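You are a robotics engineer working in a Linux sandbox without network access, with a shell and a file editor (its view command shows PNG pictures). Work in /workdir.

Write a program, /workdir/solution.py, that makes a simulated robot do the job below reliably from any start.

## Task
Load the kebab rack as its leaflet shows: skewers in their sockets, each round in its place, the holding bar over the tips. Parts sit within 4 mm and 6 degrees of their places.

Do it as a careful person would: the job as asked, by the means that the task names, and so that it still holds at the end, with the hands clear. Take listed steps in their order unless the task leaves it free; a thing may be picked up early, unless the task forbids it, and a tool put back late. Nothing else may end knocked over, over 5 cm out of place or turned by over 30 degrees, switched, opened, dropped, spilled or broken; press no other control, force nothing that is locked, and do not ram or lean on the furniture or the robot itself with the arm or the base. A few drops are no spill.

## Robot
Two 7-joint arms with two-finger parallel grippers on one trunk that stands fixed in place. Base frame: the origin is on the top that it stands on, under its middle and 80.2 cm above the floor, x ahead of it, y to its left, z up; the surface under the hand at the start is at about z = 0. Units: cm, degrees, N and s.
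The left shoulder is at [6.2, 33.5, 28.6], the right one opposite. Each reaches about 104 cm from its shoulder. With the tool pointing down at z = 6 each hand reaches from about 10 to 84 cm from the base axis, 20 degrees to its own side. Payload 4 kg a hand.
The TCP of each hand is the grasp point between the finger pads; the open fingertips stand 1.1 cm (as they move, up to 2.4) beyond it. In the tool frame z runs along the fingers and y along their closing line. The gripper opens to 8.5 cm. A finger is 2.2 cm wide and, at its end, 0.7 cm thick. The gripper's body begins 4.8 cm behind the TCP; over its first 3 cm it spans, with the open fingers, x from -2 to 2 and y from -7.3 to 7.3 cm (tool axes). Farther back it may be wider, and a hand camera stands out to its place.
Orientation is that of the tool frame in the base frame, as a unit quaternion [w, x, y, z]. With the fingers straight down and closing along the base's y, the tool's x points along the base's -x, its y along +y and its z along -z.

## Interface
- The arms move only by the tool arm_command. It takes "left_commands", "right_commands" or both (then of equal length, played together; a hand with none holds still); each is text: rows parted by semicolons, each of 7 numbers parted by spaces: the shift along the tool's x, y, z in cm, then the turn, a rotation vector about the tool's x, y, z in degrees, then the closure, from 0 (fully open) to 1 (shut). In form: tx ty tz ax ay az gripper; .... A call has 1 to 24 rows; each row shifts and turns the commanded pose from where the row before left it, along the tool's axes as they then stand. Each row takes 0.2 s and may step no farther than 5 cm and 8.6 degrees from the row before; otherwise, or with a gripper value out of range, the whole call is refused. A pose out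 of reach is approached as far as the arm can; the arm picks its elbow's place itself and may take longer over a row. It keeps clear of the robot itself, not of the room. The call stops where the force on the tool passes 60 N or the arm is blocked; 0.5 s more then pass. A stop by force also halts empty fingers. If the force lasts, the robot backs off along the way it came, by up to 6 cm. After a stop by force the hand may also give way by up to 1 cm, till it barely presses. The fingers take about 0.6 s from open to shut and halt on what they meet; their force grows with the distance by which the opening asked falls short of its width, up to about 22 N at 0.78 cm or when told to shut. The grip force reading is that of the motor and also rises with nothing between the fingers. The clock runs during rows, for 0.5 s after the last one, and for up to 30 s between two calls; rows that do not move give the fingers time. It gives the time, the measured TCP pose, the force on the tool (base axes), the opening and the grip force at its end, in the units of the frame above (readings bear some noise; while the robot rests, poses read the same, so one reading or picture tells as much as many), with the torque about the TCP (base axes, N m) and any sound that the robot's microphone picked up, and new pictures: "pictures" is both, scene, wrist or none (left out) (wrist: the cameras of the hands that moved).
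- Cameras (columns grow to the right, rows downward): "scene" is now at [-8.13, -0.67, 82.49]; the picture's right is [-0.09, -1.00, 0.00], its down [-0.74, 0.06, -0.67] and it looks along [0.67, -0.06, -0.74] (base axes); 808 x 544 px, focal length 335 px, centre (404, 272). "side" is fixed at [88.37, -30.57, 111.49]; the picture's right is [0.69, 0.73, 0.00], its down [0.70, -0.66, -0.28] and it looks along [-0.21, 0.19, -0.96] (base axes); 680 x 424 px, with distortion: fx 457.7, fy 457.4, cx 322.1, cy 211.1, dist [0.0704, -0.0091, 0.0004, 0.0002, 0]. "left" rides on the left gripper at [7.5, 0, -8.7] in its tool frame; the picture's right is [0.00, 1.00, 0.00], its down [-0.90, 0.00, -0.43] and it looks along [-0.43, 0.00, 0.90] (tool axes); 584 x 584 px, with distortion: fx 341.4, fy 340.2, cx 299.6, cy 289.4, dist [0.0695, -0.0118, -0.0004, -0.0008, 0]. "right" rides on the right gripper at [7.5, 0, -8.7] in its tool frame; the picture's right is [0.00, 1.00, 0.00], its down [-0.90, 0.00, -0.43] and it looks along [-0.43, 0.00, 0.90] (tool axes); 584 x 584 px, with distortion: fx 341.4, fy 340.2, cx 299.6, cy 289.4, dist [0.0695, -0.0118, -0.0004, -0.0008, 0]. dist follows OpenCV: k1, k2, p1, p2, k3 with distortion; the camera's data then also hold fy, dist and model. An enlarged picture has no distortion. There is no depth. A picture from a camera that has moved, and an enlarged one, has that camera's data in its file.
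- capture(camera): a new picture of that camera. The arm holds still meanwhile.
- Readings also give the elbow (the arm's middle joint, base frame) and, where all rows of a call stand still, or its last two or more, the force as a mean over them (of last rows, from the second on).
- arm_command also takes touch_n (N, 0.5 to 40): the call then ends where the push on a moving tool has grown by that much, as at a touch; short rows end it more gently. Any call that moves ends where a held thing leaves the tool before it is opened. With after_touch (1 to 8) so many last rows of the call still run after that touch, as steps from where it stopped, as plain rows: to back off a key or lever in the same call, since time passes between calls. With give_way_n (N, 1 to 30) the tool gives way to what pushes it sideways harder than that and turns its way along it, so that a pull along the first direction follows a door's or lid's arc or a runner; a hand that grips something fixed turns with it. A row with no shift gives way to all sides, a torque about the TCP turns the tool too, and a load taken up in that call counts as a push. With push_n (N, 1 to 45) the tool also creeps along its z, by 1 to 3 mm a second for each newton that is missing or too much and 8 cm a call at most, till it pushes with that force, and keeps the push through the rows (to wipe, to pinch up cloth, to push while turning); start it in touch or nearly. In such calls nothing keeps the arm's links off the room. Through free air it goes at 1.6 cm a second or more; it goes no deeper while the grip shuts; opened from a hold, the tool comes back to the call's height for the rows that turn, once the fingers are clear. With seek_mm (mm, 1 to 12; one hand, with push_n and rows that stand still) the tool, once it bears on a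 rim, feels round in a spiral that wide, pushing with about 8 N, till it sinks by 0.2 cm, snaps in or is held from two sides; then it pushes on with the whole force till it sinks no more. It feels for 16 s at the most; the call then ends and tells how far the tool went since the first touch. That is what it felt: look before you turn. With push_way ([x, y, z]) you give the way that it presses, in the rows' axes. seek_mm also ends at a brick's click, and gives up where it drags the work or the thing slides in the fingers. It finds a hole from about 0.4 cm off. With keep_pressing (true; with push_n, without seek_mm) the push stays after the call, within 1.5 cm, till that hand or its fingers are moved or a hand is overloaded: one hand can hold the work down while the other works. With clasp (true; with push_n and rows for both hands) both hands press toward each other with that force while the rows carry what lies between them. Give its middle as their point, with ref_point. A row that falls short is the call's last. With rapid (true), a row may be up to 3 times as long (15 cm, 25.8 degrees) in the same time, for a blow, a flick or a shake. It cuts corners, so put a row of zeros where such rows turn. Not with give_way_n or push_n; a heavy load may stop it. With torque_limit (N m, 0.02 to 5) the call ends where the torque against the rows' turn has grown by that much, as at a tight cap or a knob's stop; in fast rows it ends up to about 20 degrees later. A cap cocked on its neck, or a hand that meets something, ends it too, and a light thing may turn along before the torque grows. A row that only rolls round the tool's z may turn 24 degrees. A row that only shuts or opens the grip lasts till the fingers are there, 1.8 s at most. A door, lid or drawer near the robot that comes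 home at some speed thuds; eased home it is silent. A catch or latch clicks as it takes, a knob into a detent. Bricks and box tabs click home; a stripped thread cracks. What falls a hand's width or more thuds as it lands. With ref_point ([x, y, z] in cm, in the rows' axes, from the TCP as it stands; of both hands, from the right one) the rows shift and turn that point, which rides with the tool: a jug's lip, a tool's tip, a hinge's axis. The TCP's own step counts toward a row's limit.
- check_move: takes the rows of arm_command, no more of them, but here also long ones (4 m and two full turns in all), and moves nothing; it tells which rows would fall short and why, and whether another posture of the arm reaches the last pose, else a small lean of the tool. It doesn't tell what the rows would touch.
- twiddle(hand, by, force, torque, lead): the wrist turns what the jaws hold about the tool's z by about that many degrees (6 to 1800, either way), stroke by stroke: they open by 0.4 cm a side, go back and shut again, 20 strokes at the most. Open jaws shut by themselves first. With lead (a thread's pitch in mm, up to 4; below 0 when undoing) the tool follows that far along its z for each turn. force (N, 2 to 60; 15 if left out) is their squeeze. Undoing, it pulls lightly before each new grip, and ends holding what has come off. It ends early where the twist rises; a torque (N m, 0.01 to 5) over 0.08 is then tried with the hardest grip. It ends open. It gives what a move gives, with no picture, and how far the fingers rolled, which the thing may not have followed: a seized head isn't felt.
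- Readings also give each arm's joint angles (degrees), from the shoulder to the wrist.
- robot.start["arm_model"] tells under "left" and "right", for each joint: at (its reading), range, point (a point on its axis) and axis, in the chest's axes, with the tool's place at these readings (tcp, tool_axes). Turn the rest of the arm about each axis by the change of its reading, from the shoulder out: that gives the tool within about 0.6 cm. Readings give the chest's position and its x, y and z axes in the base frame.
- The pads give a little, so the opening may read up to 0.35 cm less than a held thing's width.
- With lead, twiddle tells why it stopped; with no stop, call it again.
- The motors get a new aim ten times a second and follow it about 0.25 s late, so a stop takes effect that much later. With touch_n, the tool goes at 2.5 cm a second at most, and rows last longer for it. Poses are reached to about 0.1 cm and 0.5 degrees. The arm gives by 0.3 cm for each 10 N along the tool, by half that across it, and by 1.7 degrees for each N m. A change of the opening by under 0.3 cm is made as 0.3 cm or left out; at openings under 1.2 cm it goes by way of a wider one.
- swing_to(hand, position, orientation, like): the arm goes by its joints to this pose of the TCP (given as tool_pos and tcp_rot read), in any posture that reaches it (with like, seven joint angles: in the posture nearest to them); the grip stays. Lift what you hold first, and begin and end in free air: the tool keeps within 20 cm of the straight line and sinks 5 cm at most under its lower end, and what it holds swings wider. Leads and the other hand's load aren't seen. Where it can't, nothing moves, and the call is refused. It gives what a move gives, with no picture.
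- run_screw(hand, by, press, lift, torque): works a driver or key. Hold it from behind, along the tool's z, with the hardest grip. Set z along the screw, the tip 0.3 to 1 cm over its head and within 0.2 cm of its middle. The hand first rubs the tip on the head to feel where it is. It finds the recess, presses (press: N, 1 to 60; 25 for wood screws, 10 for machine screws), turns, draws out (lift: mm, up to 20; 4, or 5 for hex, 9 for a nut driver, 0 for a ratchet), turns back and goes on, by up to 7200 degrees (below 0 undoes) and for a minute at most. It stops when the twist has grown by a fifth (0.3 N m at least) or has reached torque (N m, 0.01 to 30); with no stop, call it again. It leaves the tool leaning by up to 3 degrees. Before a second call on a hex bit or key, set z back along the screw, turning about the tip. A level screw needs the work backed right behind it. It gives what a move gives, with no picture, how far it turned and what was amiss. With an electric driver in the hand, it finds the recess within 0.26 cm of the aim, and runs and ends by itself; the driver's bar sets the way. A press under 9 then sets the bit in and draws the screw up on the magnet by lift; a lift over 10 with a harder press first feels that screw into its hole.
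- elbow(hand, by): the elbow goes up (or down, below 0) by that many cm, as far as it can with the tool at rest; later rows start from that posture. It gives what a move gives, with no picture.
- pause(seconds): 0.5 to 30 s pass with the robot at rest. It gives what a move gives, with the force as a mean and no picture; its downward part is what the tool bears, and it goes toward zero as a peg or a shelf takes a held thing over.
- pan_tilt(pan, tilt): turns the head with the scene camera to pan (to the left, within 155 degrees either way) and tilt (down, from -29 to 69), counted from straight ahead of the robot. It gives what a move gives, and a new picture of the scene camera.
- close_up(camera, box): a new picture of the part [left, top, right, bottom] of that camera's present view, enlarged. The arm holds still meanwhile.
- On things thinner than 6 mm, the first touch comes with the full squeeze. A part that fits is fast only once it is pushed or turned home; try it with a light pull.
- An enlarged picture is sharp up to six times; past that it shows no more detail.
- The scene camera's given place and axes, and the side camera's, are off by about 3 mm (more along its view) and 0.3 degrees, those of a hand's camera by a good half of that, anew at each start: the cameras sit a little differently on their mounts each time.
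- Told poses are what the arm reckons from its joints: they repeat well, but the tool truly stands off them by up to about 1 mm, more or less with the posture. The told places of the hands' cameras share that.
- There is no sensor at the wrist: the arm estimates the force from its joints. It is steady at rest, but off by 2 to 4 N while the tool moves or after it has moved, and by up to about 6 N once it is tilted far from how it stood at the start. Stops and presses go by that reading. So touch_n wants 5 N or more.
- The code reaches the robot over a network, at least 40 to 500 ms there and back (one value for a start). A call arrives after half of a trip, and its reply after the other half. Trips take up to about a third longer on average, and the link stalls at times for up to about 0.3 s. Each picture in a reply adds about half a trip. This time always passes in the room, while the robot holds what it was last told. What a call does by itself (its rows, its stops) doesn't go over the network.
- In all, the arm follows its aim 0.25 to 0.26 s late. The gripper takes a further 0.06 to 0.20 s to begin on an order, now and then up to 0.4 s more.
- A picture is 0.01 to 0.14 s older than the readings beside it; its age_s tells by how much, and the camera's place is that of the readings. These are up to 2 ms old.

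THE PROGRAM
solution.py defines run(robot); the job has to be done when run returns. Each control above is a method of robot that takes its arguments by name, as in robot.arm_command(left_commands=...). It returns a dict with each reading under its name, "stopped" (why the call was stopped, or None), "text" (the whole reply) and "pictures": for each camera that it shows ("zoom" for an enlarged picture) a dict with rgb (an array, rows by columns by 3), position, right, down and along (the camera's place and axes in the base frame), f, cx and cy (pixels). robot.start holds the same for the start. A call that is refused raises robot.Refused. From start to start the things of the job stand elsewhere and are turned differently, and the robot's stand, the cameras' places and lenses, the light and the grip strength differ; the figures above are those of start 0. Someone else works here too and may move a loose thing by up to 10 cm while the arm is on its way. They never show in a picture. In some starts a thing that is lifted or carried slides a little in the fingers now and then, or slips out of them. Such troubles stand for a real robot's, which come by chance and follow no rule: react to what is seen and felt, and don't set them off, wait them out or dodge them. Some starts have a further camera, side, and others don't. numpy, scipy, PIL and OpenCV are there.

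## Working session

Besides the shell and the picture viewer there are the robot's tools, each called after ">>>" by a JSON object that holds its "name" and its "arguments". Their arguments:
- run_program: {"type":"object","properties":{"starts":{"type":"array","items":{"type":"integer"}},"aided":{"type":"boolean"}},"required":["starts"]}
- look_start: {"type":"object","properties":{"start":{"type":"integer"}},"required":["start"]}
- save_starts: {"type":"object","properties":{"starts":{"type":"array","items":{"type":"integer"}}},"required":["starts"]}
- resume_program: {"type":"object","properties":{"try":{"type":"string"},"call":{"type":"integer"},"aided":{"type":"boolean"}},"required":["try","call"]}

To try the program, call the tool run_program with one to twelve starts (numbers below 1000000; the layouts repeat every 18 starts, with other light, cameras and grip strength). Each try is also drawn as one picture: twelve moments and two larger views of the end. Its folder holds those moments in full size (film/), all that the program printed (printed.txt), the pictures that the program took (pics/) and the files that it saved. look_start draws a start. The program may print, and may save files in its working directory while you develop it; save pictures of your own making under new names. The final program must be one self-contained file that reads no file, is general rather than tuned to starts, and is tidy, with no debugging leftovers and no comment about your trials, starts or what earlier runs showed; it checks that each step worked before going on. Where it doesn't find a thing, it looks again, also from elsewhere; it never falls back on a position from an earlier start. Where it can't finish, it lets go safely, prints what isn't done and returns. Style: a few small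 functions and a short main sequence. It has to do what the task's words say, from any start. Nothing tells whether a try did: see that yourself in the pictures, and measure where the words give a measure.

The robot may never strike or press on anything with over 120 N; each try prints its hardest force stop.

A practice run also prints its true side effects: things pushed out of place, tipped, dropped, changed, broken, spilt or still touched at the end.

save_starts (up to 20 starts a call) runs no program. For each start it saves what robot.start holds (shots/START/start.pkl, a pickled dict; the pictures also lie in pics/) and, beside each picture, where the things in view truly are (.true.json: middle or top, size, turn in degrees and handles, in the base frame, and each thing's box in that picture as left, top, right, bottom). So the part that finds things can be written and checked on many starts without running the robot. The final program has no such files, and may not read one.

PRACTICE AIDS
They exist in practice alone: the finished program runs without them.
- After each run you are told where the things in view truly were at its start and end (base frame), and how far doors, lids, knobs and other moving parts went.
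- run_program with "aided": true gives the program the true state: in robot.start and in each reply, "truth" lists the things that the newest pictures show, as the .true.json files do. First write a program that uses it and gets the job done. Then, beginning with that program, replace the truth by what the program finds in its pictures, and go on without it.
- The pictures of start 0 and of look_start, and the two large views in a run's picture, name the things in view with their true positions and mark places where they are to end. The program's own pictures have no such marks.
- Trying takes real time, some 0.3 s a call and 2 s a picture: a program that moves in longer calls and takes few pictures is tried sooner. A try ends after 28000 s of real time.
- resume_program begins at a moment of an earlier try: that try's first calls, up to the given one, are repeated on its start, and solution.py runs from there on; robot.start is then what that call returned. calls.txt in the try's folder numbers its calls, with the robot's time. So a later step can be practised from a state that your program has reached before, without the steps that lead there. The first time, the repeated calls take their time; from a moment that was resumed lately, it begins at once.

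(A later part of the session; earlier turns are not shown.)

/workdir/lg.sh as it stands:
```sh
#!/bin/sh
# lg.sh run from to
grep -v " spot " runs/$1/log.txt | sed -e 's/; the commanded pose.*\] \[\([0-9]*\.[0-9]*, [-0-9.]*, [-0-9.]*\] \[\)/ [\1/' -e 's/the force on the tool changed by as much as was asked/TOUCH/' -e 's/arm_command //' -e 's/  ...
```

```bash
cd /workdir && sed -i 's/grep -v " spot " runs/cat runs/' lg.sh && sh lg.sh 024_start24 80 531 | grep -v "hole\|mates\| rack " | cut -c1-175
```

```text
[85|21] DROPPED at [61.35, 15.21, 18.49]
[85|21] Trying again: the skewer has left the fingers.
[92|26] fit #12 skewer 0.04 moved [0.02 0.11 -0.41] tilt 0.0 err [-2.91 -2.85 6.1 ] truetilt 97
[106|32] spot #14 skewer 27s
[139|36] spot #16 skewer 22s
[168|40] spot #18 skewer 23s 0.28[36.8 2.3]t84
[168|40] survey 76s 13 of 13
[168|40] PLAN 6s skewer [67.27 42.97 3.56] left lean 0 h -80 t 0 -> 260 [0. -7. 4.2] drop 0.0 
[210|46] locate #20 3s skewer 0.62 [67.75 42.84 3.68] tilt 0 err [0.25 -0.16 0.08] truetilt 0
[219|49] fit #21 skewer 0.42 moved [-0.02 -0.03 0.06] tilt 0.0 err [0.23 -0.19 0.14] truetilt 0
[226|54] fit #23 skewer 0.58 moved [-0.07 0.12 0.09] tilt 0.2 err [0.09 -0.24 0.14] truetilt 0
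[226|54] fit #23 skewer 0.58 moved [-0.07 0.12 0.09] tilt 0.2 err [0.09 -0.24 0.14] truetilt 0
[232|57] ! left stopped in row 6 (left hand): TOUCH [58.52, 6.35, 14.84] [-1.7, 1.1, 0.8] open 0.6 [21. 46. -12. 68. 9. 67. 66.]
[236|60] ! left stopped in row 6 (left hand): TOUCH [58.56, 6.2, 14.83] [-0.9, 0.9, 1.2] open 0.6 [21. 46. -12. 67. 9. 67. 66.]
[240|63] ! left stopped in row 6 (left hand): TOUCH [58.61, 6.45, 14.85] [-1.8, -0.2, 1.1] open 0.6 [21. 46. -12. 68. 9. 67. 66.]
[244|66] ! left stopped in row 6 (left hand): TOUCH [58.62, 6.23, 14.84] [-2.2, -0.3, -0.6] open 0.6 [21. 46. -12. 67. 9. 67. 66.]
[248|69] ! left stopped in row 6 (left hand): TOUCH [58.51, 6.4, 14.85] [-1.0, 0.2, -0.1] open 0.6 [21. 46. -12. 68. 10. 67. 66.]
[252|72] ! left stopped in row 6 (left hand): TOUCH [58.65, 6.4, 14.87] [-0.4, 0.6, 0.5] open 0.6 [21. 46. -12. 67. 10. 67. 66.]
[256|75] ! left stopped in row 6 (left hand): TOUCH [58.45, 6.32, 14.87] [-1.1, 0.7, 0.1] open 0.6 [21. 46. -12. 67. 9. 68. 66.]
[257|76] lower False off [0.09 0.04 3.05] F [-1.2, 0.1, -1.1] open 0.6 J [21. 46. -12. 67. 10. 68. 66.]
[260|80] fit #25 skewer 0.58 moved [0.02 -0.09 -0. ] tilt 0.2 err [0.08 -0.26 0.16] truetilt 0
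[260|80] fit #25 skewer 0.58 moved [0.02 -0.09 -0. ] tilt 0.2 err [0.08 -0.26 0.16] truetilt 0
[266|83] ! left stopped in row 7 (left hand): TOUCH [58.57, 6.22, 14.84] [-1.3, -0.3, 0.9] open 0.6 [20. 46. -13. 67. 10. 67. 67.]
[270|86] ! left stopped in row 6 (left hand): TOUCH [58.67, 6.05, 14.84] [-0.6, 0.1, 1.6] open 0.6 [21. 47. -13. 67. 10. 68. 66.]
[274|89] ! left stopped in row 6 (left hand): TOUCH [58.42, 6.47, 14.84] [-0.9, 0.3, 0.7] open 0.6 [20. 46. -13. 68. 10. 67. 66.]
[278|92] ! left stopped in row 6 (left hand): TOUCH [58.79, 6.24, 14.84] [-1.6, 0.2, 0.7] open 0.6 [20. 46. -13. 67. 10. 68. 66.]
[283|95] ! left stopped in row 6 (left hand): TOUCH [58.35, 6.25, 14.84] [-0.9, -0.6, 1.4] open 0.6 [21. 46. -13. 68. 10. 67. 66.]
[287|98] ! left stopped in row 6 (left hand): TOUCH [58.65, 6.47, 14.85] [-1.4, 0.2, 1.3] open 0.6 [20. 46. -13. 67. 10. 67. 66.]
[291|101] ! left stopped in row 6 (left hand): TOUCH [58.38, 6.1, 14.88] [-0.7, 0.9, 1.2] open 0.6 [21. 46. -13. 67. 10. 68. 66.]
[292|102] lower False off [0.11 0.23 3.09] F [-0.5, 0.5, -0.6] open 0.6 J [20. 46. -13. 67. 10. 68. 66.]
[295|106] fit #27 skewer 0.59 moved [0.01 0. -0.01] tilt 0.2 err [0.11 -0.22 0.15] truetilt 0
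[295|106] fit #27 skewer 0.59 moved [0.01 0. -0.01] tilt 0.2 err [0.11 -0.22 0.15] truetilt 0
[301|109] ! left stopped in row 6 (left hand): TOUCH [58.55, 6.24, 14.83] [-1.1, 0.3, 1.0] open 0.6 [20. 46. -14. 67. 10. 67. 67.]
[305|112] ! left stopped in row 6 (left hand): TOUCH [58.83, 5.99, 14.87] [-0.8, 0.0, 1.6] open 0.6 [20. 47. -13. 66. 10. 68. 66.]
[310|115] ! left stopped in row 6 (left hand): TOUCH [58.26, 6.44, 14.86] [-1.3, -0.1, 0.2] open 0.6 [20. 46. -14. 68. 11. 67. 66.]
[314|118] ! left stopped in row 7 (left hand): TOUCH [58.85, 6.36, 14.85] [-1.4, -0.4, -0.4] open 0.6 [20. 47. -14. 67. 10. 68. 67.]
[318|121] ! left stopped in row 7 (left hand): TOUCH [58.26, 6.19, 14.85] [-0.7, 0.2, -0.9] open 0.6 [20. 46. -14. 68. 10. 67. 66.]
[322|124] ! left stopped in row 6 (left hand): TOUCH [58.56, 6.57, 14.85] [-1.5, -0.5, 0.3] open 0.6 [20. 46. -14. 68. 11. 67. 66.]
[329|128] lower True off [0.02 0.35 0.16] F [-1.3, -2.6, 0.7] open 0.6 J [20. 48. -14. 68. 11. 65. 66.]
[332|131] fit #28 skewer 0.33 moved [0.02 -0.28 -0.26] tilt 0.0 err [0.13 -0.19 0.08] truetilt 0
[332|131] DONE skewer
[332|131] PLAN 7s skewer [67.75 49.84 3.71] left lean 0 h -10 t 0 -> -90 [0. 0. 4.2] drop 0.0 
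[346|135] locate #30 5s skewer 0.65 [67.8 50.16 3.77] tilt 0 err [0.3 0.16 0.17] truetilt 0
[356|138] fit #31 skewer 0.36 moved [-0. 0.01 -0.03] tilt 0.0 err [0.3 0.17 0.14] truetilt 0
[362|141] DROPPED at [68.86, 34.04, 17.43]
[362|141] Trying again: the skewer has left the fingers.
[369|146] spot #33 skewer 21s 0.32[63. 12.7]t84*
[369|146] survey 23s 12 of 12
[369|146] PLAN 6s skewer [62.99 12.73 2.94] left lean 65 h 75 t 19 -> 90 [-13.11 1.77 2.17] drop 0.0 PUT DOWN
[408|151] locate #35 7s skewer 0.35 [62.65 13.14 2.85] tilt 84 err [2.19 8.35 1.01] truetilt 97
[417|152] PLAN 1s skewer [62.65 13.14 2.85] left lean 55 h 253 t 30 -> 180 [-0. -0. 4.2] drop 0.0 
[430|157] locate #37 8s skewer 0.24 [62.83 12.61 2.73] tilt 84 err [2.26 7.85 0.91] truetilt 97
[430|157] Trying again: the skewer is not where it was.
[454|164] fit #39 skewer 0.02 moved [0.19 0.05 0.2 ] tilt 0.0 err [0.29 7.28 0.06] truetilt 0
[460|168] spot #41 skewer 29s 0.26[35.6 12.7]t90
[460|168] survey 29s 12 of 12
[460|168] Trying again: no skewer is in reach.
[495|172] spot #43 skewer 23s 0.28[18. 11.8]t87 0.31[21.8 11.7]t88
[495|172] survey 24s 12 of 12
[495|172] Trying again: no skewer is in reach.
[528|173] Trying again: the arm was stopped.
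[530|174] ! right stopped in row 2 (right hand): the arm was blocked (hand on something outside) [7.76, 11.55, 25.2] [2.4, -3.4, 7.1] open 8.32 [80. 24. -36. 99. 44. 71. -115.
[530|174] Trying again: the arm was stopped.
[531|175] ! right None ["right hand out of reach, approached as far as the arm can: row 3 (row 3: the arm would meet the robot's body; short by 1.1 cm and 2.0 degrees)"] [7.6,
[531|175] Trying again: the arm was stopped.
```

```bash
cd /workdir && sh lg.sh 024_start13 190 667 | grep -v "hole\|mates" | cut -c1-175
```

```text
[190|58] fit #23 skewer 0.53 moved [0.05 0.01 0.08] tilt 0.0 err [0.04 0.13 -0.04] truetilt 0
[197|61] DROPPED at [49.61, 15.71, 18.61]
[197|61] Trying again: the skewer has left the fingers.
[206|66] fit #25 skewer 0.05 moved [0.01 0.09 -0.12] tilt 0.0 err [-4.82 5.08 -0.13] truetilt 0
[221|72] spot #27 skewer 21s 0.37[49.9 17.5]t83*
[221|72] survey 22s 12 of 12
[221|72] PLAN 7s skewer [49.92 17.52 2.74] left lean 90 h 122 t 8 -> 135 [12.64 17.22 2.36] drop 0.0 PUT DOWN
[267|79] locate #29 7s skewer 0.20 [50.12 17.47 2.33] tilt 89 err [-4.35 6.94 0.1 ] truetilt 97
[280|82] fit #30 skewer 0.30 moved [-0.1 0.21 -0.02] tilt 83.5 err [-0.07 -0.12 0.13] truetilt 97
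[294|89] PLAN 1s skewer [50.15 29.03 2.29] left lean 55 h 135 t 42 -> 85 [-0. 0. 4.2] drop 0.0 
[301|93] locate #32 3s skewer 0.36 [49.16 28.06 2.3 ] tilt 83 err [-0.08 -0.03 -0.1 ] truetilt 97
[306|94] PLAN 11s skewer [49.16 28.06 2.3 ] left lean 90 h 142 t 10 -> 135 [2.72 32.12 2.46] drop 0.0 PUT DOWN
[323|98] locate #34 4s skewer 0.20 [49.56 27.98 2.52] tilt 83 err [0.57 0.24 1.16] truetilt 97
[333|101] fit #35 skewer 0.35 moved [-0.01 -0.02 0.02] tilt 82.1 err [-0.02 -0.16 -0.24] truetilt 97
[343|105] ! left stopped in row 2 (left hand): TOUCH [33.82, 30.39, 3.99] [1.2, 0.7, 2.5] open 0.61 [25. 32. 21. 133. -16. 23. -127.]
[347|108] PLAN 1s skewer [32.41 31.95 2.08] right lean 55 h 136 t 42 -> 186 [0. 0. 4.2] drop 0.0 
[370|116] locate #37 5s skewer 0.28 [33.68 33.16 2.55] tilt 78 err [-0.16 -0.03 -0.25] truetilt 97
[378|117] PLAN 8s skewer [33.68 33.16 2.55] right lean 90 h 127 t 12 -> 135 [-11.68 32.61 2.78] drop 0.0 PUT DOWN
[392|121] locate #39 5s skewer 0.24 [33.88 32.98 2.58] tilt 87 err [0.02 -0.32 0.9 ] truetilt 97
[402|124] fit #40 skewer 0.33 moved [0.02 -0.04 0.02] tilt 83.5 err [0.1 -0.05 0.04] truetilt 97
[412|128] ! right stopped in row 2 (right hand): TOUCH [23.45, 20.49, 3.73] [1.6, -0.9, 0.4] open 0.57 [60. 50. -14. 84. 7. 44. 61.]
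[416|131] SKIP skewer
[416|131] PLAN 3s skewer [33.71 40.6 3.58] left lean 45 h -50 t 45 -> 246 [0. 7. 4.2] drop 0.0 
[436|138] locate #42 4s skewer 0.51 [33.7 40.82 3.6 ] tilt 0 err [0.1 0.12 -0. ] truetilt 0
[445|141] fit #43 skewer 0.61 moved [-0.01 -0. 0. ] tilt 0.0 err [0.1 0.12 -0. ] truetilt 0
[453|146] fit #45 skewer 0.45 moved [-0.06 -0.04 0.07] tilt 0.6 err [0.18 0.02 0.03] truetilt 0
[453|146] fit #45 skewer 0.45 moved [-0.06 -0.04 0.07] tilt 0.6 err [0.18 0.02 0.04] truetilt 0
[453|146] fit #45 rack 0.11 moved [-0.03 0.07 0.05] tilt 0.0 err [0.03 -0.4 -0.34] truetilt 0 yawerr 0.1
[453|146] Trying again: the rack is not where it was.
[472|150] ! left stopped in row 2 (left hand): TOUCH [54.03, 12.92, 5.16] [3.9, 1.8, 0.4] open 0.53 [59. 75. 43. 57. 0. 87. -122.]
[482|156] spot #47 rack 16s 0.36[53.4 8.1]t0 0.19[48.5 13.1]t0
[504|160] locate #49 0s rack 0.54 [53.39 8.14 0.02] tilt 0 err [-0.01 0.14 0.02] truetilt 0 yawerr -0.1
[504|160] survey 18s 11 of 11
[504|160] PLAN 8s skewer [53.82 18.45 2.4 ] left lean 45 h 90 t 38 -> 135 [-12.41 6.96 2.38] drop 0.0 PUT DOWN
[521|164] locate #51 7s skewer 0.24 [53.9 18.42 2.39] tilt 80 err [-0.17 8.16 -1.56] truetilt 79
[521|164] Trying again: the skewer is not where it was.
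[547|172] fit #53 skewer -0.01 moved [-0.2 0.03 -0.12] tilt 0.0 err [-5.61 -1.59 5.04] truetilt 79
[554|176] spot #55 skewer 33s 0.28[24.8 -7.4]t78 0.27[15. -2.9]t88
[554|176] survey 34s 11 of 11
[554|176] Trying again: no skewer is in reach.
[591|180] spot #57 skewer 32s 0.40[21.9 21.9]t87*
[591|180] survey 35s 11 of 11
[591|180] PLAN 2s skewer [21.9 21.85 2.38] right lean 55 h 135 t 38 -> -75 [0. 7. 4.2] drop 0.0 
[630|184] locate #59 6s skewer 0.40 [21.79 21.75 2.83] tilt 83 err [-0.02 -0.25 0.39] truetilt 96
[642|187] fit #60 skewer 0.46 moved [0.49 -0.14 0.03] tilt 83.7 err [0.14 -0.06 -0.01] truetilt 96
[654|191] ! right None ['right hand out of reach, approached as far as the arm can: row 3 (row 3: joint 6, 7 at its end (1 is at the shoulder); short by 0.6 cm and 5.0 degrees
[654|191] Trying again: the arm was stopped.
[655|192] ! right None ['right hand out of reach, approached as far as the arm can: row 2 (row 2: joint 6, 7 at its end (1 is at the shoulder); short by 1.2 cm and 0.0 degrees
[666|193] ! right None ['right hand out of reach, approached as far as the arm can: row 13 (row 13: joint 7 at its end (1 is at the shoulder); short by 2.0 cm and 3.0 degrees)
[666|193] Trying again: the arm was stopped.
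```

```bash
cd /workdir && wc -l src/*.py && cat src/a_shapes.py
```

```text
  189 src/a_shapes.py
  230 src/b_view.py
   88 src/c_arm.py
  235 src/d_bench.py
  254 src/e_steps.py
   79 src/z_debug.py
 1075 total
"""Loads the kebab rack: three skewers, nine rounds in the leaflet's order, then the holding bar.

Lengths are cm, angles degrees, poses 4 x 4 matrices. Every thing is a set of upright prisms in its own frame;
the same prisms give its edges in a picture, what it hides, and the room that it takes.
"""
from collections import Counter, namedtuple
from contextlib import suppress
from itertools import islice, product
from operator import itemgetter

import cv2
import numpy as np
from scipy.spatial import cKDTree
from scipy.spatial.transform import Rotation

# The leaflet, from the bottom up, and from left to right for one who faces the rack's front.
LAYERS = (("corn", "onion", "zucchini"), ("sausage", "corn", "sausage"), ("zucchini", "sausage", "onion"))
SOCKETS, POSTS = (-7.0, 0.0, 7.0), (-12.8, 12.8)
BOARD_Z, TRAY_Z = 1.0, 1.4
LOOK = 8.0  # how far above a grasp the hand looks at the thing
# The radius of each kind of round, then those of the rings that show on its faces.
ROUNDS = {"corn": (2.22, 2.2, 1.35), "onion": (2.13, 2.12, 1.9), "zucchini": (2.04, 1.92), "sausage": (1.74, 1.67)}
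COLOURS = {"sausage": (-10, 30, 0.12), "wood": (8, 32, 0.3), "corn": (32, 66, 0.25), "zucchini": (50, 165, 0.12),
           "board": (190, 235, 0.2), "onion": (275, 350, 0.1)}  # hue from, hue to, least saturation
SURE = {"rack": 0.16, "skewer": 0.25, "bar": 0.3, **dict.fromkeys(ROUNDS, 0.3)}  # least score of a true match
OVAL = 0.025  # how far the rounds are from being round
UP = np.array([0.0, 0.0, 1.0])
Thing = namedtuple("Thing", "kind pose")
Plan = namedtuple("Plan", "arm thing twist grip goal drop direct")
first = itemgetter(0)


class Mishap(Exception):
    """A step did not work out."""


def unit(v):
    return v / np.maximum(np.linalg.norm(v, axis=-1, keepdims=True), 1e-9)


def wrap(angle):
    return (angle + 180) % 360 - 180


def azimuth(v):
    return np.degrees(np.arctan2(v[1], v[0]))


def frame(origin=(0, 0, 0), turn=(0, 0, 0)):
    pose = np.eye(4)
    pose[:3, :3], pose[:3, 3] = Rotation.from_rotvec(turn, degrees=True).as_matrix(), origin
    return pose


def spin(angle):
    return frame(turn=angle * UP)


def turn_of(pose):
    return Rotation.from_matrix(pose[:3, :3]).as_rotvec(degrees=True)


def apply(pose, points):
    return np.asarray(points, float) @ pose[:3, :3].T + pose[:3, 3]


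def raised(pose, by):
    return frame(by * UP) @ pose


def apart(a, b):
    return np.linalg.norm(a[:2, 3] - b[:2, 3])


def between(a, b):
    """The pose b as seen from the pose a."""
    return np.linalg.inv(a) @ b


def grid(half_x, half_y, step):
    return np.array([(x, y, 0) for x in np.arange(-half_x, half_x + 0.01, step) for y in np.arange(-half_y, half_y + 0.01, step)])


def tube(radius, low, high, y=0.0):
    return 0, y, radius, radius, radius, low, high


def block(x0, x1, y0, y1, low, high, corner=0.0):
    return (x0 + x1) / 2, (y0 + y1) / 2, abs(x1 - x0) / 2, abs(y1 - y0) / 2, corner, low, high


def marks(radii, z, ys=(0.0,)):
    return [tube(radius, face, face, y) for radius in radii for face in (-z, z) for y in ys]


SHAPES = {kind: [tube(rim, -1.2, 1.2), *marks([*rings, 0.38], 1.2)] for kind, (rim, *rings) in ROUNDS.items()}
SHAPES["skewer"] = [tube(0.3, -2.6, 9.8), tube(1.39, -0.2, 0.2), tube(0.3, 9.8, 9.8), tube(0.1, 11, 11)]
SHAPES["held up"] = [*SHAPES["skewer"], tube(1.3, -2.6, -0.2)]
SHAPES["bar"] = [block(-1.3, 1.3, -14, 14, -0.4, 0.4), *marks([0.44], 0.4, SOCKETS), *marks([0.38], 0.4, POSTS)]
SHAPES["rack"] = [block(-6, 6, -15, 15, 2.2, 2.2, corner=2.0),
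                  *(tube(*size, y) for y in SOCKETS for size in ((0.9, TRAY_Z, 4.0), (0.425, 4.0, 4.0))),
                  *(tube(*size, y) for y in POSTS for size in ((0.6, TRAY_Z, 12.6), (0.32, 12.6, 13.6), (0.17, 14.1, 14.1)))]


THICKNESS = {"skewer": 0.6, "bar": 2.6, "corn": 4.2, "onion": 4.15, "zucchini": 3.95, "sausage": 3.35}
SLOTS = [*(("skewer", frame((0, y, 4.2))) for y in SOCKETS),
         *((kind, frame((0, y, 5.6 + 2.4 * level))) for level, layer in enumerate(LAYERS) for y, kind in zip(SOCKETS, layer)),
         ("bar", frame((0, 0, 13.0)))]

HOLE = [tube(0.47, 1.2, 1.2), tube(0.37, 1.1, 1.1)]  # the chamfered mouth of a round

# pad: where the thing sits along the tool. width: the opening on the way down. near: the height over the grasp from which
# the hand feels its way. angles: the turns under which the thing is the same. grips: each a height on the thing and a lean
# with which it can be placed; odd_grips can only put it down. lying: its pose on the board. hover, entry: its height when
# it is measured over the rack, and when it first meets it. aside: see hover_over. give: how far off it still goes on.
Handling = namedtuple("Handling", "pad width near angles grips odd_grips lying hover entry aside give")
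HANDLING = {kind: Handling(1.3, THICKNESS[kind] + 1.8, 3, range(0, 360, 10), [(0.7, lean) for lean in (25, 32, 17)],
                           [(0.5, lean) for lean in (0, 45, -45, -25, -65, -90)], frame(2.2 * UP), 18.4, 16.4, (-3.5, 0), 0.3)
            for kind in ROUNDS}
HANDLING["skewer"] = Handling(0.8, 2.4, 6, range(0, 360, 10), [*product([7.4], (0, 10, -10, 17)), *product((3, 5, 7), (-45, -55))],
                              list(product((2, 4, 6, 8), (-90, -70, -115, -135))), frame(2.4 * UP, (96.7, 0, 0)),
                              11.2, 6.6, (-1.5, 0), 0.13)
HANDLING["bar"] = Handling(1.6, 4.6, 2.5, (0, 180), [(0, lean) for lean in (0, 10, -10, 20, -20)], [], frame(1.4 * UP),
                           18.2, 15.6, (0, 3), 0.18)


def hand_shape(width):
    """Pads, fingers, links, body, wrist and camera, in the tool frame."""
    w = width / 2
    finger = [(1.15, w, w + 0.8, -1.4, 2.4), (1.2, w + 0.6, w + 1.5, -1.4, 1.3), (1.6, w, w + 3.4, -4.8, -0.8),
              (2.0, w, 7.4, -4.8, -3.0)]
    return [*(block(-x, x, side * y0, side * y1, z0, z1) for x, y0, y1, z0, z1 in finger for side in (-1, 1)),
            block(-2, 2, -7.4, 7.4, -9.8, -4.7), tube(3.8, -14, -9.7), tube(4.7, -36, -14),
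            block(-5.6, -2.8, -1.6, 1.6, -14, -8.1), block(3.8, 10.1, -1.6, 1.6, -12, -8.1),
            block(3, 8.2, -4.7, 4.7, -21, -13)]


def corners(shape):
    return np.array([corner for cx, cy, hx, hy, _, low, high in shape
                     for corner in product((cx - hx, cx + hx), (cy - hy, cy + hy), (low, high))])


def distance(shape, pose, points):
    """Each point's distance from the shape at this pose; below 0 inside."""
    cx, cy, hx, hy, corner, low, high = np.float32(shape).reshape(-1, 7).T
    x, y, z = np.moveaxis(((points - pose[:3, 3]) @ pose[:3, :3]).astype(np.float32)[..., None], -2, 0)
    x, y, z = abs(x - cx) - hx + corner, abs(y - cy) - hy + corner, np.maximum(low - z, z - high)
    flat = np.hypot(np.maximum(x, 0), np.maximum(y, 0)) + np.minimum(np.maximum(x, y), 0) - corner
    return (np.hypot(np.maximum(flat, 0), np.maximum(z, 0)) + np.minimum(np.maximum(flat, z), 0)).min(-1, initial=99)


def perimeter(prism):
    """Points round a prism's section, and the outward direction at each."""
    cx, cy, hx, hy, corner = prism[:5]
    points, normals = [], []
    for quarter, (sx, sy) in enumerate(((1, 1), (-1, 1), (-1, -1), (1, -1))):
        start = np.array([sx * (hx - corner), sy * (hy - corner), 0])
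        end = np.array([-sy * (hx - corner), sx * (hy - corner), 0])
        arc = (np.arange(n := int(np.ceil(5 * np.sqrt(corner)))) + 0.5) / max(n, 1)
        side = (np.arange(n := int(np.ceil(np.linalg.norm(end - start)))) + 0.5) / max(n, 1)
        angle = (quarter + np.r_[arc, np.ones(n)]) * np.pi / 2
        normals.append(np.stack([np.cos(angle), np.sin(angle), 0 * angle], 1))
        points.append(start + np.r_[0 * arc, side][:, None] * (end - start) + corner * normals[-1])
    return np.vstack(points) + [cx, cy, 0], np.vstack(normals)


def surface(shape):
    return np.vstack([perimeter(prism)[0] + z * UP for prism in shape
                      for z in np.linspace(*prism[5:], int(np.ceil(prism[6] - prism[5])) + 1)])


def outline(shape, eye):
    """Points on the shape's rims and flanks as seen from the eye, and the edge's direction at each."""
    points, ways = [], []
    for prism in shape:
        rim, normal = perimeter(prism)
        low, high = prism[5:]
        faces = {low, high} if low == high or prism[2] > 0.35 else set()
        if low < high and prism[4] > 1.5:  # a round's near face is given by its rings
            faces.discard(np.clip(eye[2], low, high))
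        for z in faces:
            points.append(rim + z * UP)
            ways.append(np.cross(UP, normal))
        if prism[2] == prism[4] < np.hypot(*(eye[:2] - prism[:2])):
            heights = np.arange(low + 0.2, high, 0.5)[:, None] * UP
            for side in (-1, 1):
                points.append([*prism[:2], 0] + side * prism[4] * unit(np.cross(UP, eye - [*prism[:2], 0])) + heights)
                ways.append(0 * heights + UP)
    return np.vstack(points), np.vstack(ways)
```

```bash
cd /workdir && cat src/b_view.py
```

```text
def attitudes(kind):
    """The ways in which a thing can lie on the board, the usual one first."""
    def tipped(z, tilt, step):
        return [frame(z * UP, tilt * spin(way)[:3, 0]) for way in range(0, 180 if tilt == 90 else 360, step)]

    if kind == "skewer":
        return [frame(3.6 * UP), *tipped(2.4, 96.7, 4), *tipped(2.4, 85, 4), *tipped(2.8, 70, 4)]
    if kind in ROUNDS:
        heights = {tilt: BOARD_Z + abs(frame(turn=(0, tilt, 0))[2, :3]) @ (ROUNDS[kind][0], 0, 1.2) for tilt in (18, 35, 60, 90)}
        return [frame(2.2 * UP), *(pose for tilt, z in heights.items() for pose in tipped(z, tilt, 20))]
    return [raised(spin(angle), z) for z in {"bar": (2.6, 1.4, 3.8), "rack": [0]}[kind] for angle in range(-90, 90, 3)]


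def resting(kind, pose):
    """The shape of a loose thing, with the holder under a standing skewer."""
    return SHAPES["held up" if kind == "skewer" and pose[2, 2] > 0.9 else kind]


def slack(kind, pose):
    """How far a fit may shift a thing that lies about along its axes, turn it about them, and make it oval."""
    if kind in ("rack", "bar"):
        return 0.4, 0.4, 0.3, 2 * (kind == "bar"), 6 * (kind == "bar"), 2, 0, 0
    tipped, oval = abs(pose[2, 2]) < 0.995, OVAL * (kind in ROUNDS)
    return 0.4, 0.4, 0.4, 6 * tipped, 6 * tipped, 0, oval, oval


def play(kind):
    """The same for a thing between the fingers, which close along its x."""
    return np.array([0.25, 0.6, 0.4, *{"skewer": (5, 1, 0, 0, 0), "bar": (3, 1.5, 1, 0, 0)}.get(kind, (0, 0, 0, OVAL, OVAL))])


def displaced(pose, change):
    """The pose after a shift, a turn and a squeeze that makes circles oval."""
    squeeze = np.eye(4)
    squeeze[:2, :2] += change[6:], (change[7], -change[6])
    return pose @ frame(change[:3], change[3:6]) @ squeeze


def white(robot, camera):
    """The colour in which this camera shows what is grey, as most of its first picture is."""
    pixels = robot.start["pictures"][camera]["rgb"].reshape(-1, 3) + 0.5
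    return np.float32(np.median(pixels / pixels[:, 1:2], 0))


def agreement(support, normal):
    """The share of an outline that edges bear out, counting most the direction in which they do so least."""
    across = np.swapaxes(normal, -1, -2)
    shares = np.linalg.solve(across @ normal + 0.5 * np.eye(2), across * support[..., None, :] @ normal)
    mean = np.trace(shares, axis1=-1, axis2=-2) / 2
    return mean - 0.7 * np.sqrt(np.maximum(mean ** 2 - np.linalg.det(shares), 0))


class View:
    """A picture, its colours and its edges. hiding: shapes and poses that block the view."""

    def __init__(self, picture, grey, hiding=()):
        self.camera, self.hiding = picture, list(hiding)
        self.eye = np.array(picture["position"], float)
        self.axes = np.array([picture["right"], picture["down"], picture["along"]], float)
        self.size = np.array(picture["rgb"].shape[1::-1])
        rgb = cv2.GaussianBlur(picture["rgb"].astype(np.float32) / 255, (0, 0), 0.8)
        hue, saturation, value = cv2.split(cv2.cvtColor(rgb / grey, cv2.COLOR_RGB2HSV))
        self.masks = {name: np.float32(((hue - low) % 360 < high - low) & (saturation > least) & (value > 0.08))
                      for name, (low, high, least) in COLOURS.items()}
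        self.masks["steel"] = np.float32(saturation < 0.35) * (1 - self.masks["board"])
        self.slope = gx, gy = [cv2.Sobel(rgb, -1, *way, scale=1 / 8) for way in ((1, 0), (0, 1))]
        self.tensor = np.dstack([(gx * gx - gy * gy).sum(2), 2 * (gx * gy).sum(2), (gx * gx + gy * gy).sum(2)])
        self.grain = 4 * np.percentile(self.tensor[..., 2], 30) + 2e-4

    def project(self, points):
        c, local = self.camera, ((points - self.eye) @ self.axes.T).astype(np.float32)
        x, y = (local[..., i] / np.maximum(local[..., 2], 0.1) for i in (0, 1))
        if "dist" in c:
            (k1, k2, p1, p2, _), r2 = map(float, c["dist"]), np.minimum(x * x + y * y, 3)
            gain = 1 + r2 * (k1 + k2 * r2) + 2 * (p1 * y + p2 * x)
            x, y = x * gain + p2 * r2, y * gain + p1 * r2
        return np.stack([c["cx"] + c["f"] * x, c["cy"] + c.get("fy", c["f"]) * y], -1)

    def pixels(self, length, pose):
        return length * self.camera["f"] / np.linalg.norm(pose[:3, 3] - self.eye)

    def box(self, points):
        uv = self.project(points)
        return [int(edge) for edge in (*np.clip(uv.min(0), 0, self.size - 20), *np.clip(uv.max(0), 20, self.size))]

    @staticmethod
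    def sample(image, uv):
        flat = np.resize(uv.astype(np.float32) - 0.5, (uv.size // 2000 + 1, 1000, 2))
        values = cv2.remap(image, flat, None, cv2.INTER_LINEAR).reshape(-1, *image.shape[2:])
        return values[:uv.size // 2].reshape(uv.shape[:-1] + image.shape[2:])

    def shows(self, points, hiding):
        """Which points lie in the picture and behind none of the hiding shapes."""
        uv, sight = self.project(points), self.eye - points
        seen = np.all((uv > 4) & (uv < self.size - 4), 1)
        reach = np.minimum(np.linalg.norm(sight, axis=1, keepdims=True) - 4, 30) * unit(sight)
        for shape, pose in hiding:
            rays = points[seen, None] + reach[seen, None] * np.linspace(0.1, 1, 60)[:, None] ** 2
            seen[seen] = distance([prism for prism in shape if prism[5] < prism[6]], pose, rays).min(1) > -0.02
        return seen

    def visible(self, shape, pose, hiding):
        """The points of the shape's outline that show, and the edge's direction at each."""
        coarse = [prism for prism in shape if self.pixels(prism[2], raised(pose, prism[6])) > 1.3]
        points, ways = outline(coarse or shape, apply(np.linalg.inv(pose), self.eye))
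        seen = self.shows(apply(pose, points), [(shape, pose), *hiding])
        return points[seen], ways[seen]

    def trace(self, points, ways):
        """Where edge points fall in the picture, and the edge's normal there."""
        uv = self.project(points)
        return uv, unit(self.project(points + 0.1 * ways) - uv)[..., ::-1] * np.float32([1, -1])

    def support(self, tensor, uv, normal):
        """From 1 where a clear edge has this normal, to -1 where it runs across."""
        (a, b, power), (x, y) = np.moveaxis(self.sample(tensor, uv), -1, 0), np.moveaxis(normal, -1, 0)
        return (a * (x * x - y * y) + 2 * b * x * y) / (power + self.grain)

    def discount(self, shape, pose):
        """Takes note of a known thing: it hides what lies behind it, and its edges count for nothing else."""
        points, ways = self.visible(shape, pose, ())
        strokes = self.project(apply(pose, np.stack([points - 0.5 * ways, points + 0.5 * ways], 1)))
        cv2.polylines(self.tensor, np.int32(strokes), False, 0, int(self.pixels(0.5, pose)) + 1)
        self.hiding.append((shape, pose))

    def tint(self, kind, pose):
        """How much of a thing at this pose has this kind's colour."""
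        body = surface(SHAPES[kind][:1])
        points = apply(pose, body * (1 - 0.12 / body.max(0)))
        shown = self.sample(self.masks.get(kind, self.masks["steel"]), self.project(points))[self.shows(points, self.hiding)]
        return shown.sum() / max(len(shown), len(points) / 2)

    def search(self, kind, poses, places):
        """The agreement of each pose (rows), shifted to each place (columns)."""
        middle = frame(places[np.linalg.norm(places - places.mean(0), axis=1).argmin()])
        tensor = cv2.GaussianBlur(self.tensor, (0, 0), max(1.0, self.pixels(0.22, middle)))
        scores = np.zeros((len(poses), len(places)))
        for row, pose in zip(scores, poses):
            points, ways = self.visible(resting(kind, pose), middle @ pose, ())
            few = slice(None, None, len(points) // 60 + 1)
            if len(points):
                uv, normal = self.trace(apply(pose, points[few]) + places[:, None], ways[few] @ pose[:3, :3].T)
                row[:] = agreement(self.support(tensor, uv, normal), normal)
        return scores

    def nearest_edges(self, uv, normal, reach):
        """The offset along each normal of the likeliest edge within reach, and its clearness."""
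        offsets = np.linspace(-reach, reach, int(2 * reach) + 3)
        gx, gy = (self.sample(g, uv[:, None] + offsets[:, None] * normal[:, None]) for g in self.slope)
        steep = np.linalg.norm(gx * normal[:, None, :1] + gy * normal[:, None, 1:], axis=2)
        before, here, after = steep[:, :-2], steep[:, 1:-1], steep[:, 2:]
        clear = (here > before) * (here >= after) * here / (here + np.sqrt(self.grain))
        peak = (after - before) / np.maximum(4 * here - 2 * before - 2 * after, 1e-6) * (offsets[1] - offsets[0])
        best = np.arange(len(uv)), (clear * np.exp(-(offsets[1:-1] / reach) ** 2)).argmax(1)
        return np.clip((offsets[1:-1] + peak)[best], -reach, reach), clear[best]

    def pull(self, points, ways, pose, reach):
        """For each point of an outline: its way to the nearest edge, how each change of pose moves it, and its support."""
        uv, normal = self.trace(apply(pose, points), ways @ pose[:3, :3].T)
        motions = np.array([*np.eye(3)[:, None] + 0 * points, *np.cross(np.radians(np.eye(3))[:, None], points),
                            points * (1, -1, 0), points[:, [1, 0, 2]] * (1, 1, 0)])
        slope = ((self.project(apply(pose, points + 0.1 * motions)) - uv) * normal).sum(2) / 0.1
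        return *self.nearest_edges(uv, normal, reach), slope.T, self.support(self.tensor, uv, normal), normal


def settle(outlines, pose, slack, change):
    """Draws the outlines of some views, at pose and moved by change, onto their edges; gives the score and the change."""
    stiffness, size = np.diag(np.maximum(slack, 1e-4) ** -2.0), outlines[0][0].pixels(1, pose)
    for reach in np.geomspace(max(3, 0.4 * size), max(2.5, 0.15 * size), 6):
        pulls = (view.pull(points, ways, displaced(pose, change), reach) for view, points, ways in outlines)
        offset, clear, slope, support, normal = map(np.concatenate, zip(*pulls))
        step = 0 * change
        for scale in np.geomspace(reach, reach / 3, 4):
            hold = clear / (1 + ((offset - slope @ step) / scale) ** 2) ** 2
            step = np.linalg.solve(slope.T * hold @ slope + stiffness, slope.T * hold @ offset - stiffness @ change)
        change = change + step
    return agreement(hold * support, normal) - 0.005 * change @ stiffness @ change, change


def fit(views, shape, pose, slack, tries=12):
    """The score (about 0.3 to 0.8 where the shape is there) and pose of the best match near pose, in all views at once."""
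    starts = np.random.default_rng(0).uniform(-1, 1, (tries, 8)) * slack * np.linspace(0, 1, tries)[:, None]
    for _ in range(2):
        outlines = [(view, *view.visible(shape, displaced(pose, starts[0]), view.hiding)) for view in views]
        outlines = [seen for seen in outlines if len(seen[1]) >= 15]
        if not outlines:
            return 0.0, pose
        score, *starts = max((settle(outlines, pose, slack, start) for start in starts), key=first)
    return score, pose @ frame(starts[0][:3], starts[0][3:6])


def match(views, kind, pose, tries=4):
    """As fit, for a thing at rest; it counts for less where little of it shows, or where it lacks its colour."""
    shape = resting(kind, pose)
    score, pose = fit(views, shape, pose, slack(kind, pose), tries)
    shown = np.mean([len(view.visible(shape, pose, view.hiding)[0]) for view in views]) / len(outline(shape, 99 + UP)[0])
    return score * (2 * shown) ** 0.5 * min(1, max(view.tint(kind, pose) for view in views) / 0.3), pose


def locate(views, kind, poses, near, reach):
    """The score and pose of a thing within reach of that point that lies in one of these poses; the first is favoured."""
    places = grid(reach, reach, 0.33) + near * (1 - UP)
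    scores, found = sum(view.search(kind, poses, places) for view in views), []
    for i in {0, *scores.max(1).argsort()[-6:]}:
        score, pose = match(views, kind, frame(places[scores[i].argmax()]) @ poses[i])
        found.append((score * (1.2 if i == 0 else 1), pose))
    return max(found, key=first)


def relocate(views, kind, pose, reach):
    """The same for a thing that lies as in this pose."""
    return locate(views, kind, [frame(-pose[:3, 3] * (1 - UP)) @ pose], pose[:3, 3], reach)


def spot(views, kind, poses, places):
    """The scores and poses of the things of this kind that show at these places."""
    view = views[0]
    uv, blur = view.project(places + 2.6 * UP), view.pixels(0.8, frame(places.mean(0)))
    tint, busy = (view.sample(cv2.GaussianBlur(image, (0, 0), blur), uv)
                  for image in (view.masks.get(kind, view.masks["steel"]), view.tensor[..., 2]))
    places = places[(tint > 0.05) & (busy > view.grain)]
    places = places[view.shows(places + 2.6 * UP, view.hiding)]
    scores, found = view.search(kind, poses, places).max(0) if len(places) else np.zeros(1), []
    while len(found) < 6 and scores.max() > SURE[kind]:
        peak = places[scores.argmax()]
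        scores[np.linalg.norm(places - peak, axis=1) < 3] = 0
        found.append(locate(views, kind, poses, peak, 1.0))
    return [(score, pose) for score, pose in found if score > SURE[kind]]
```

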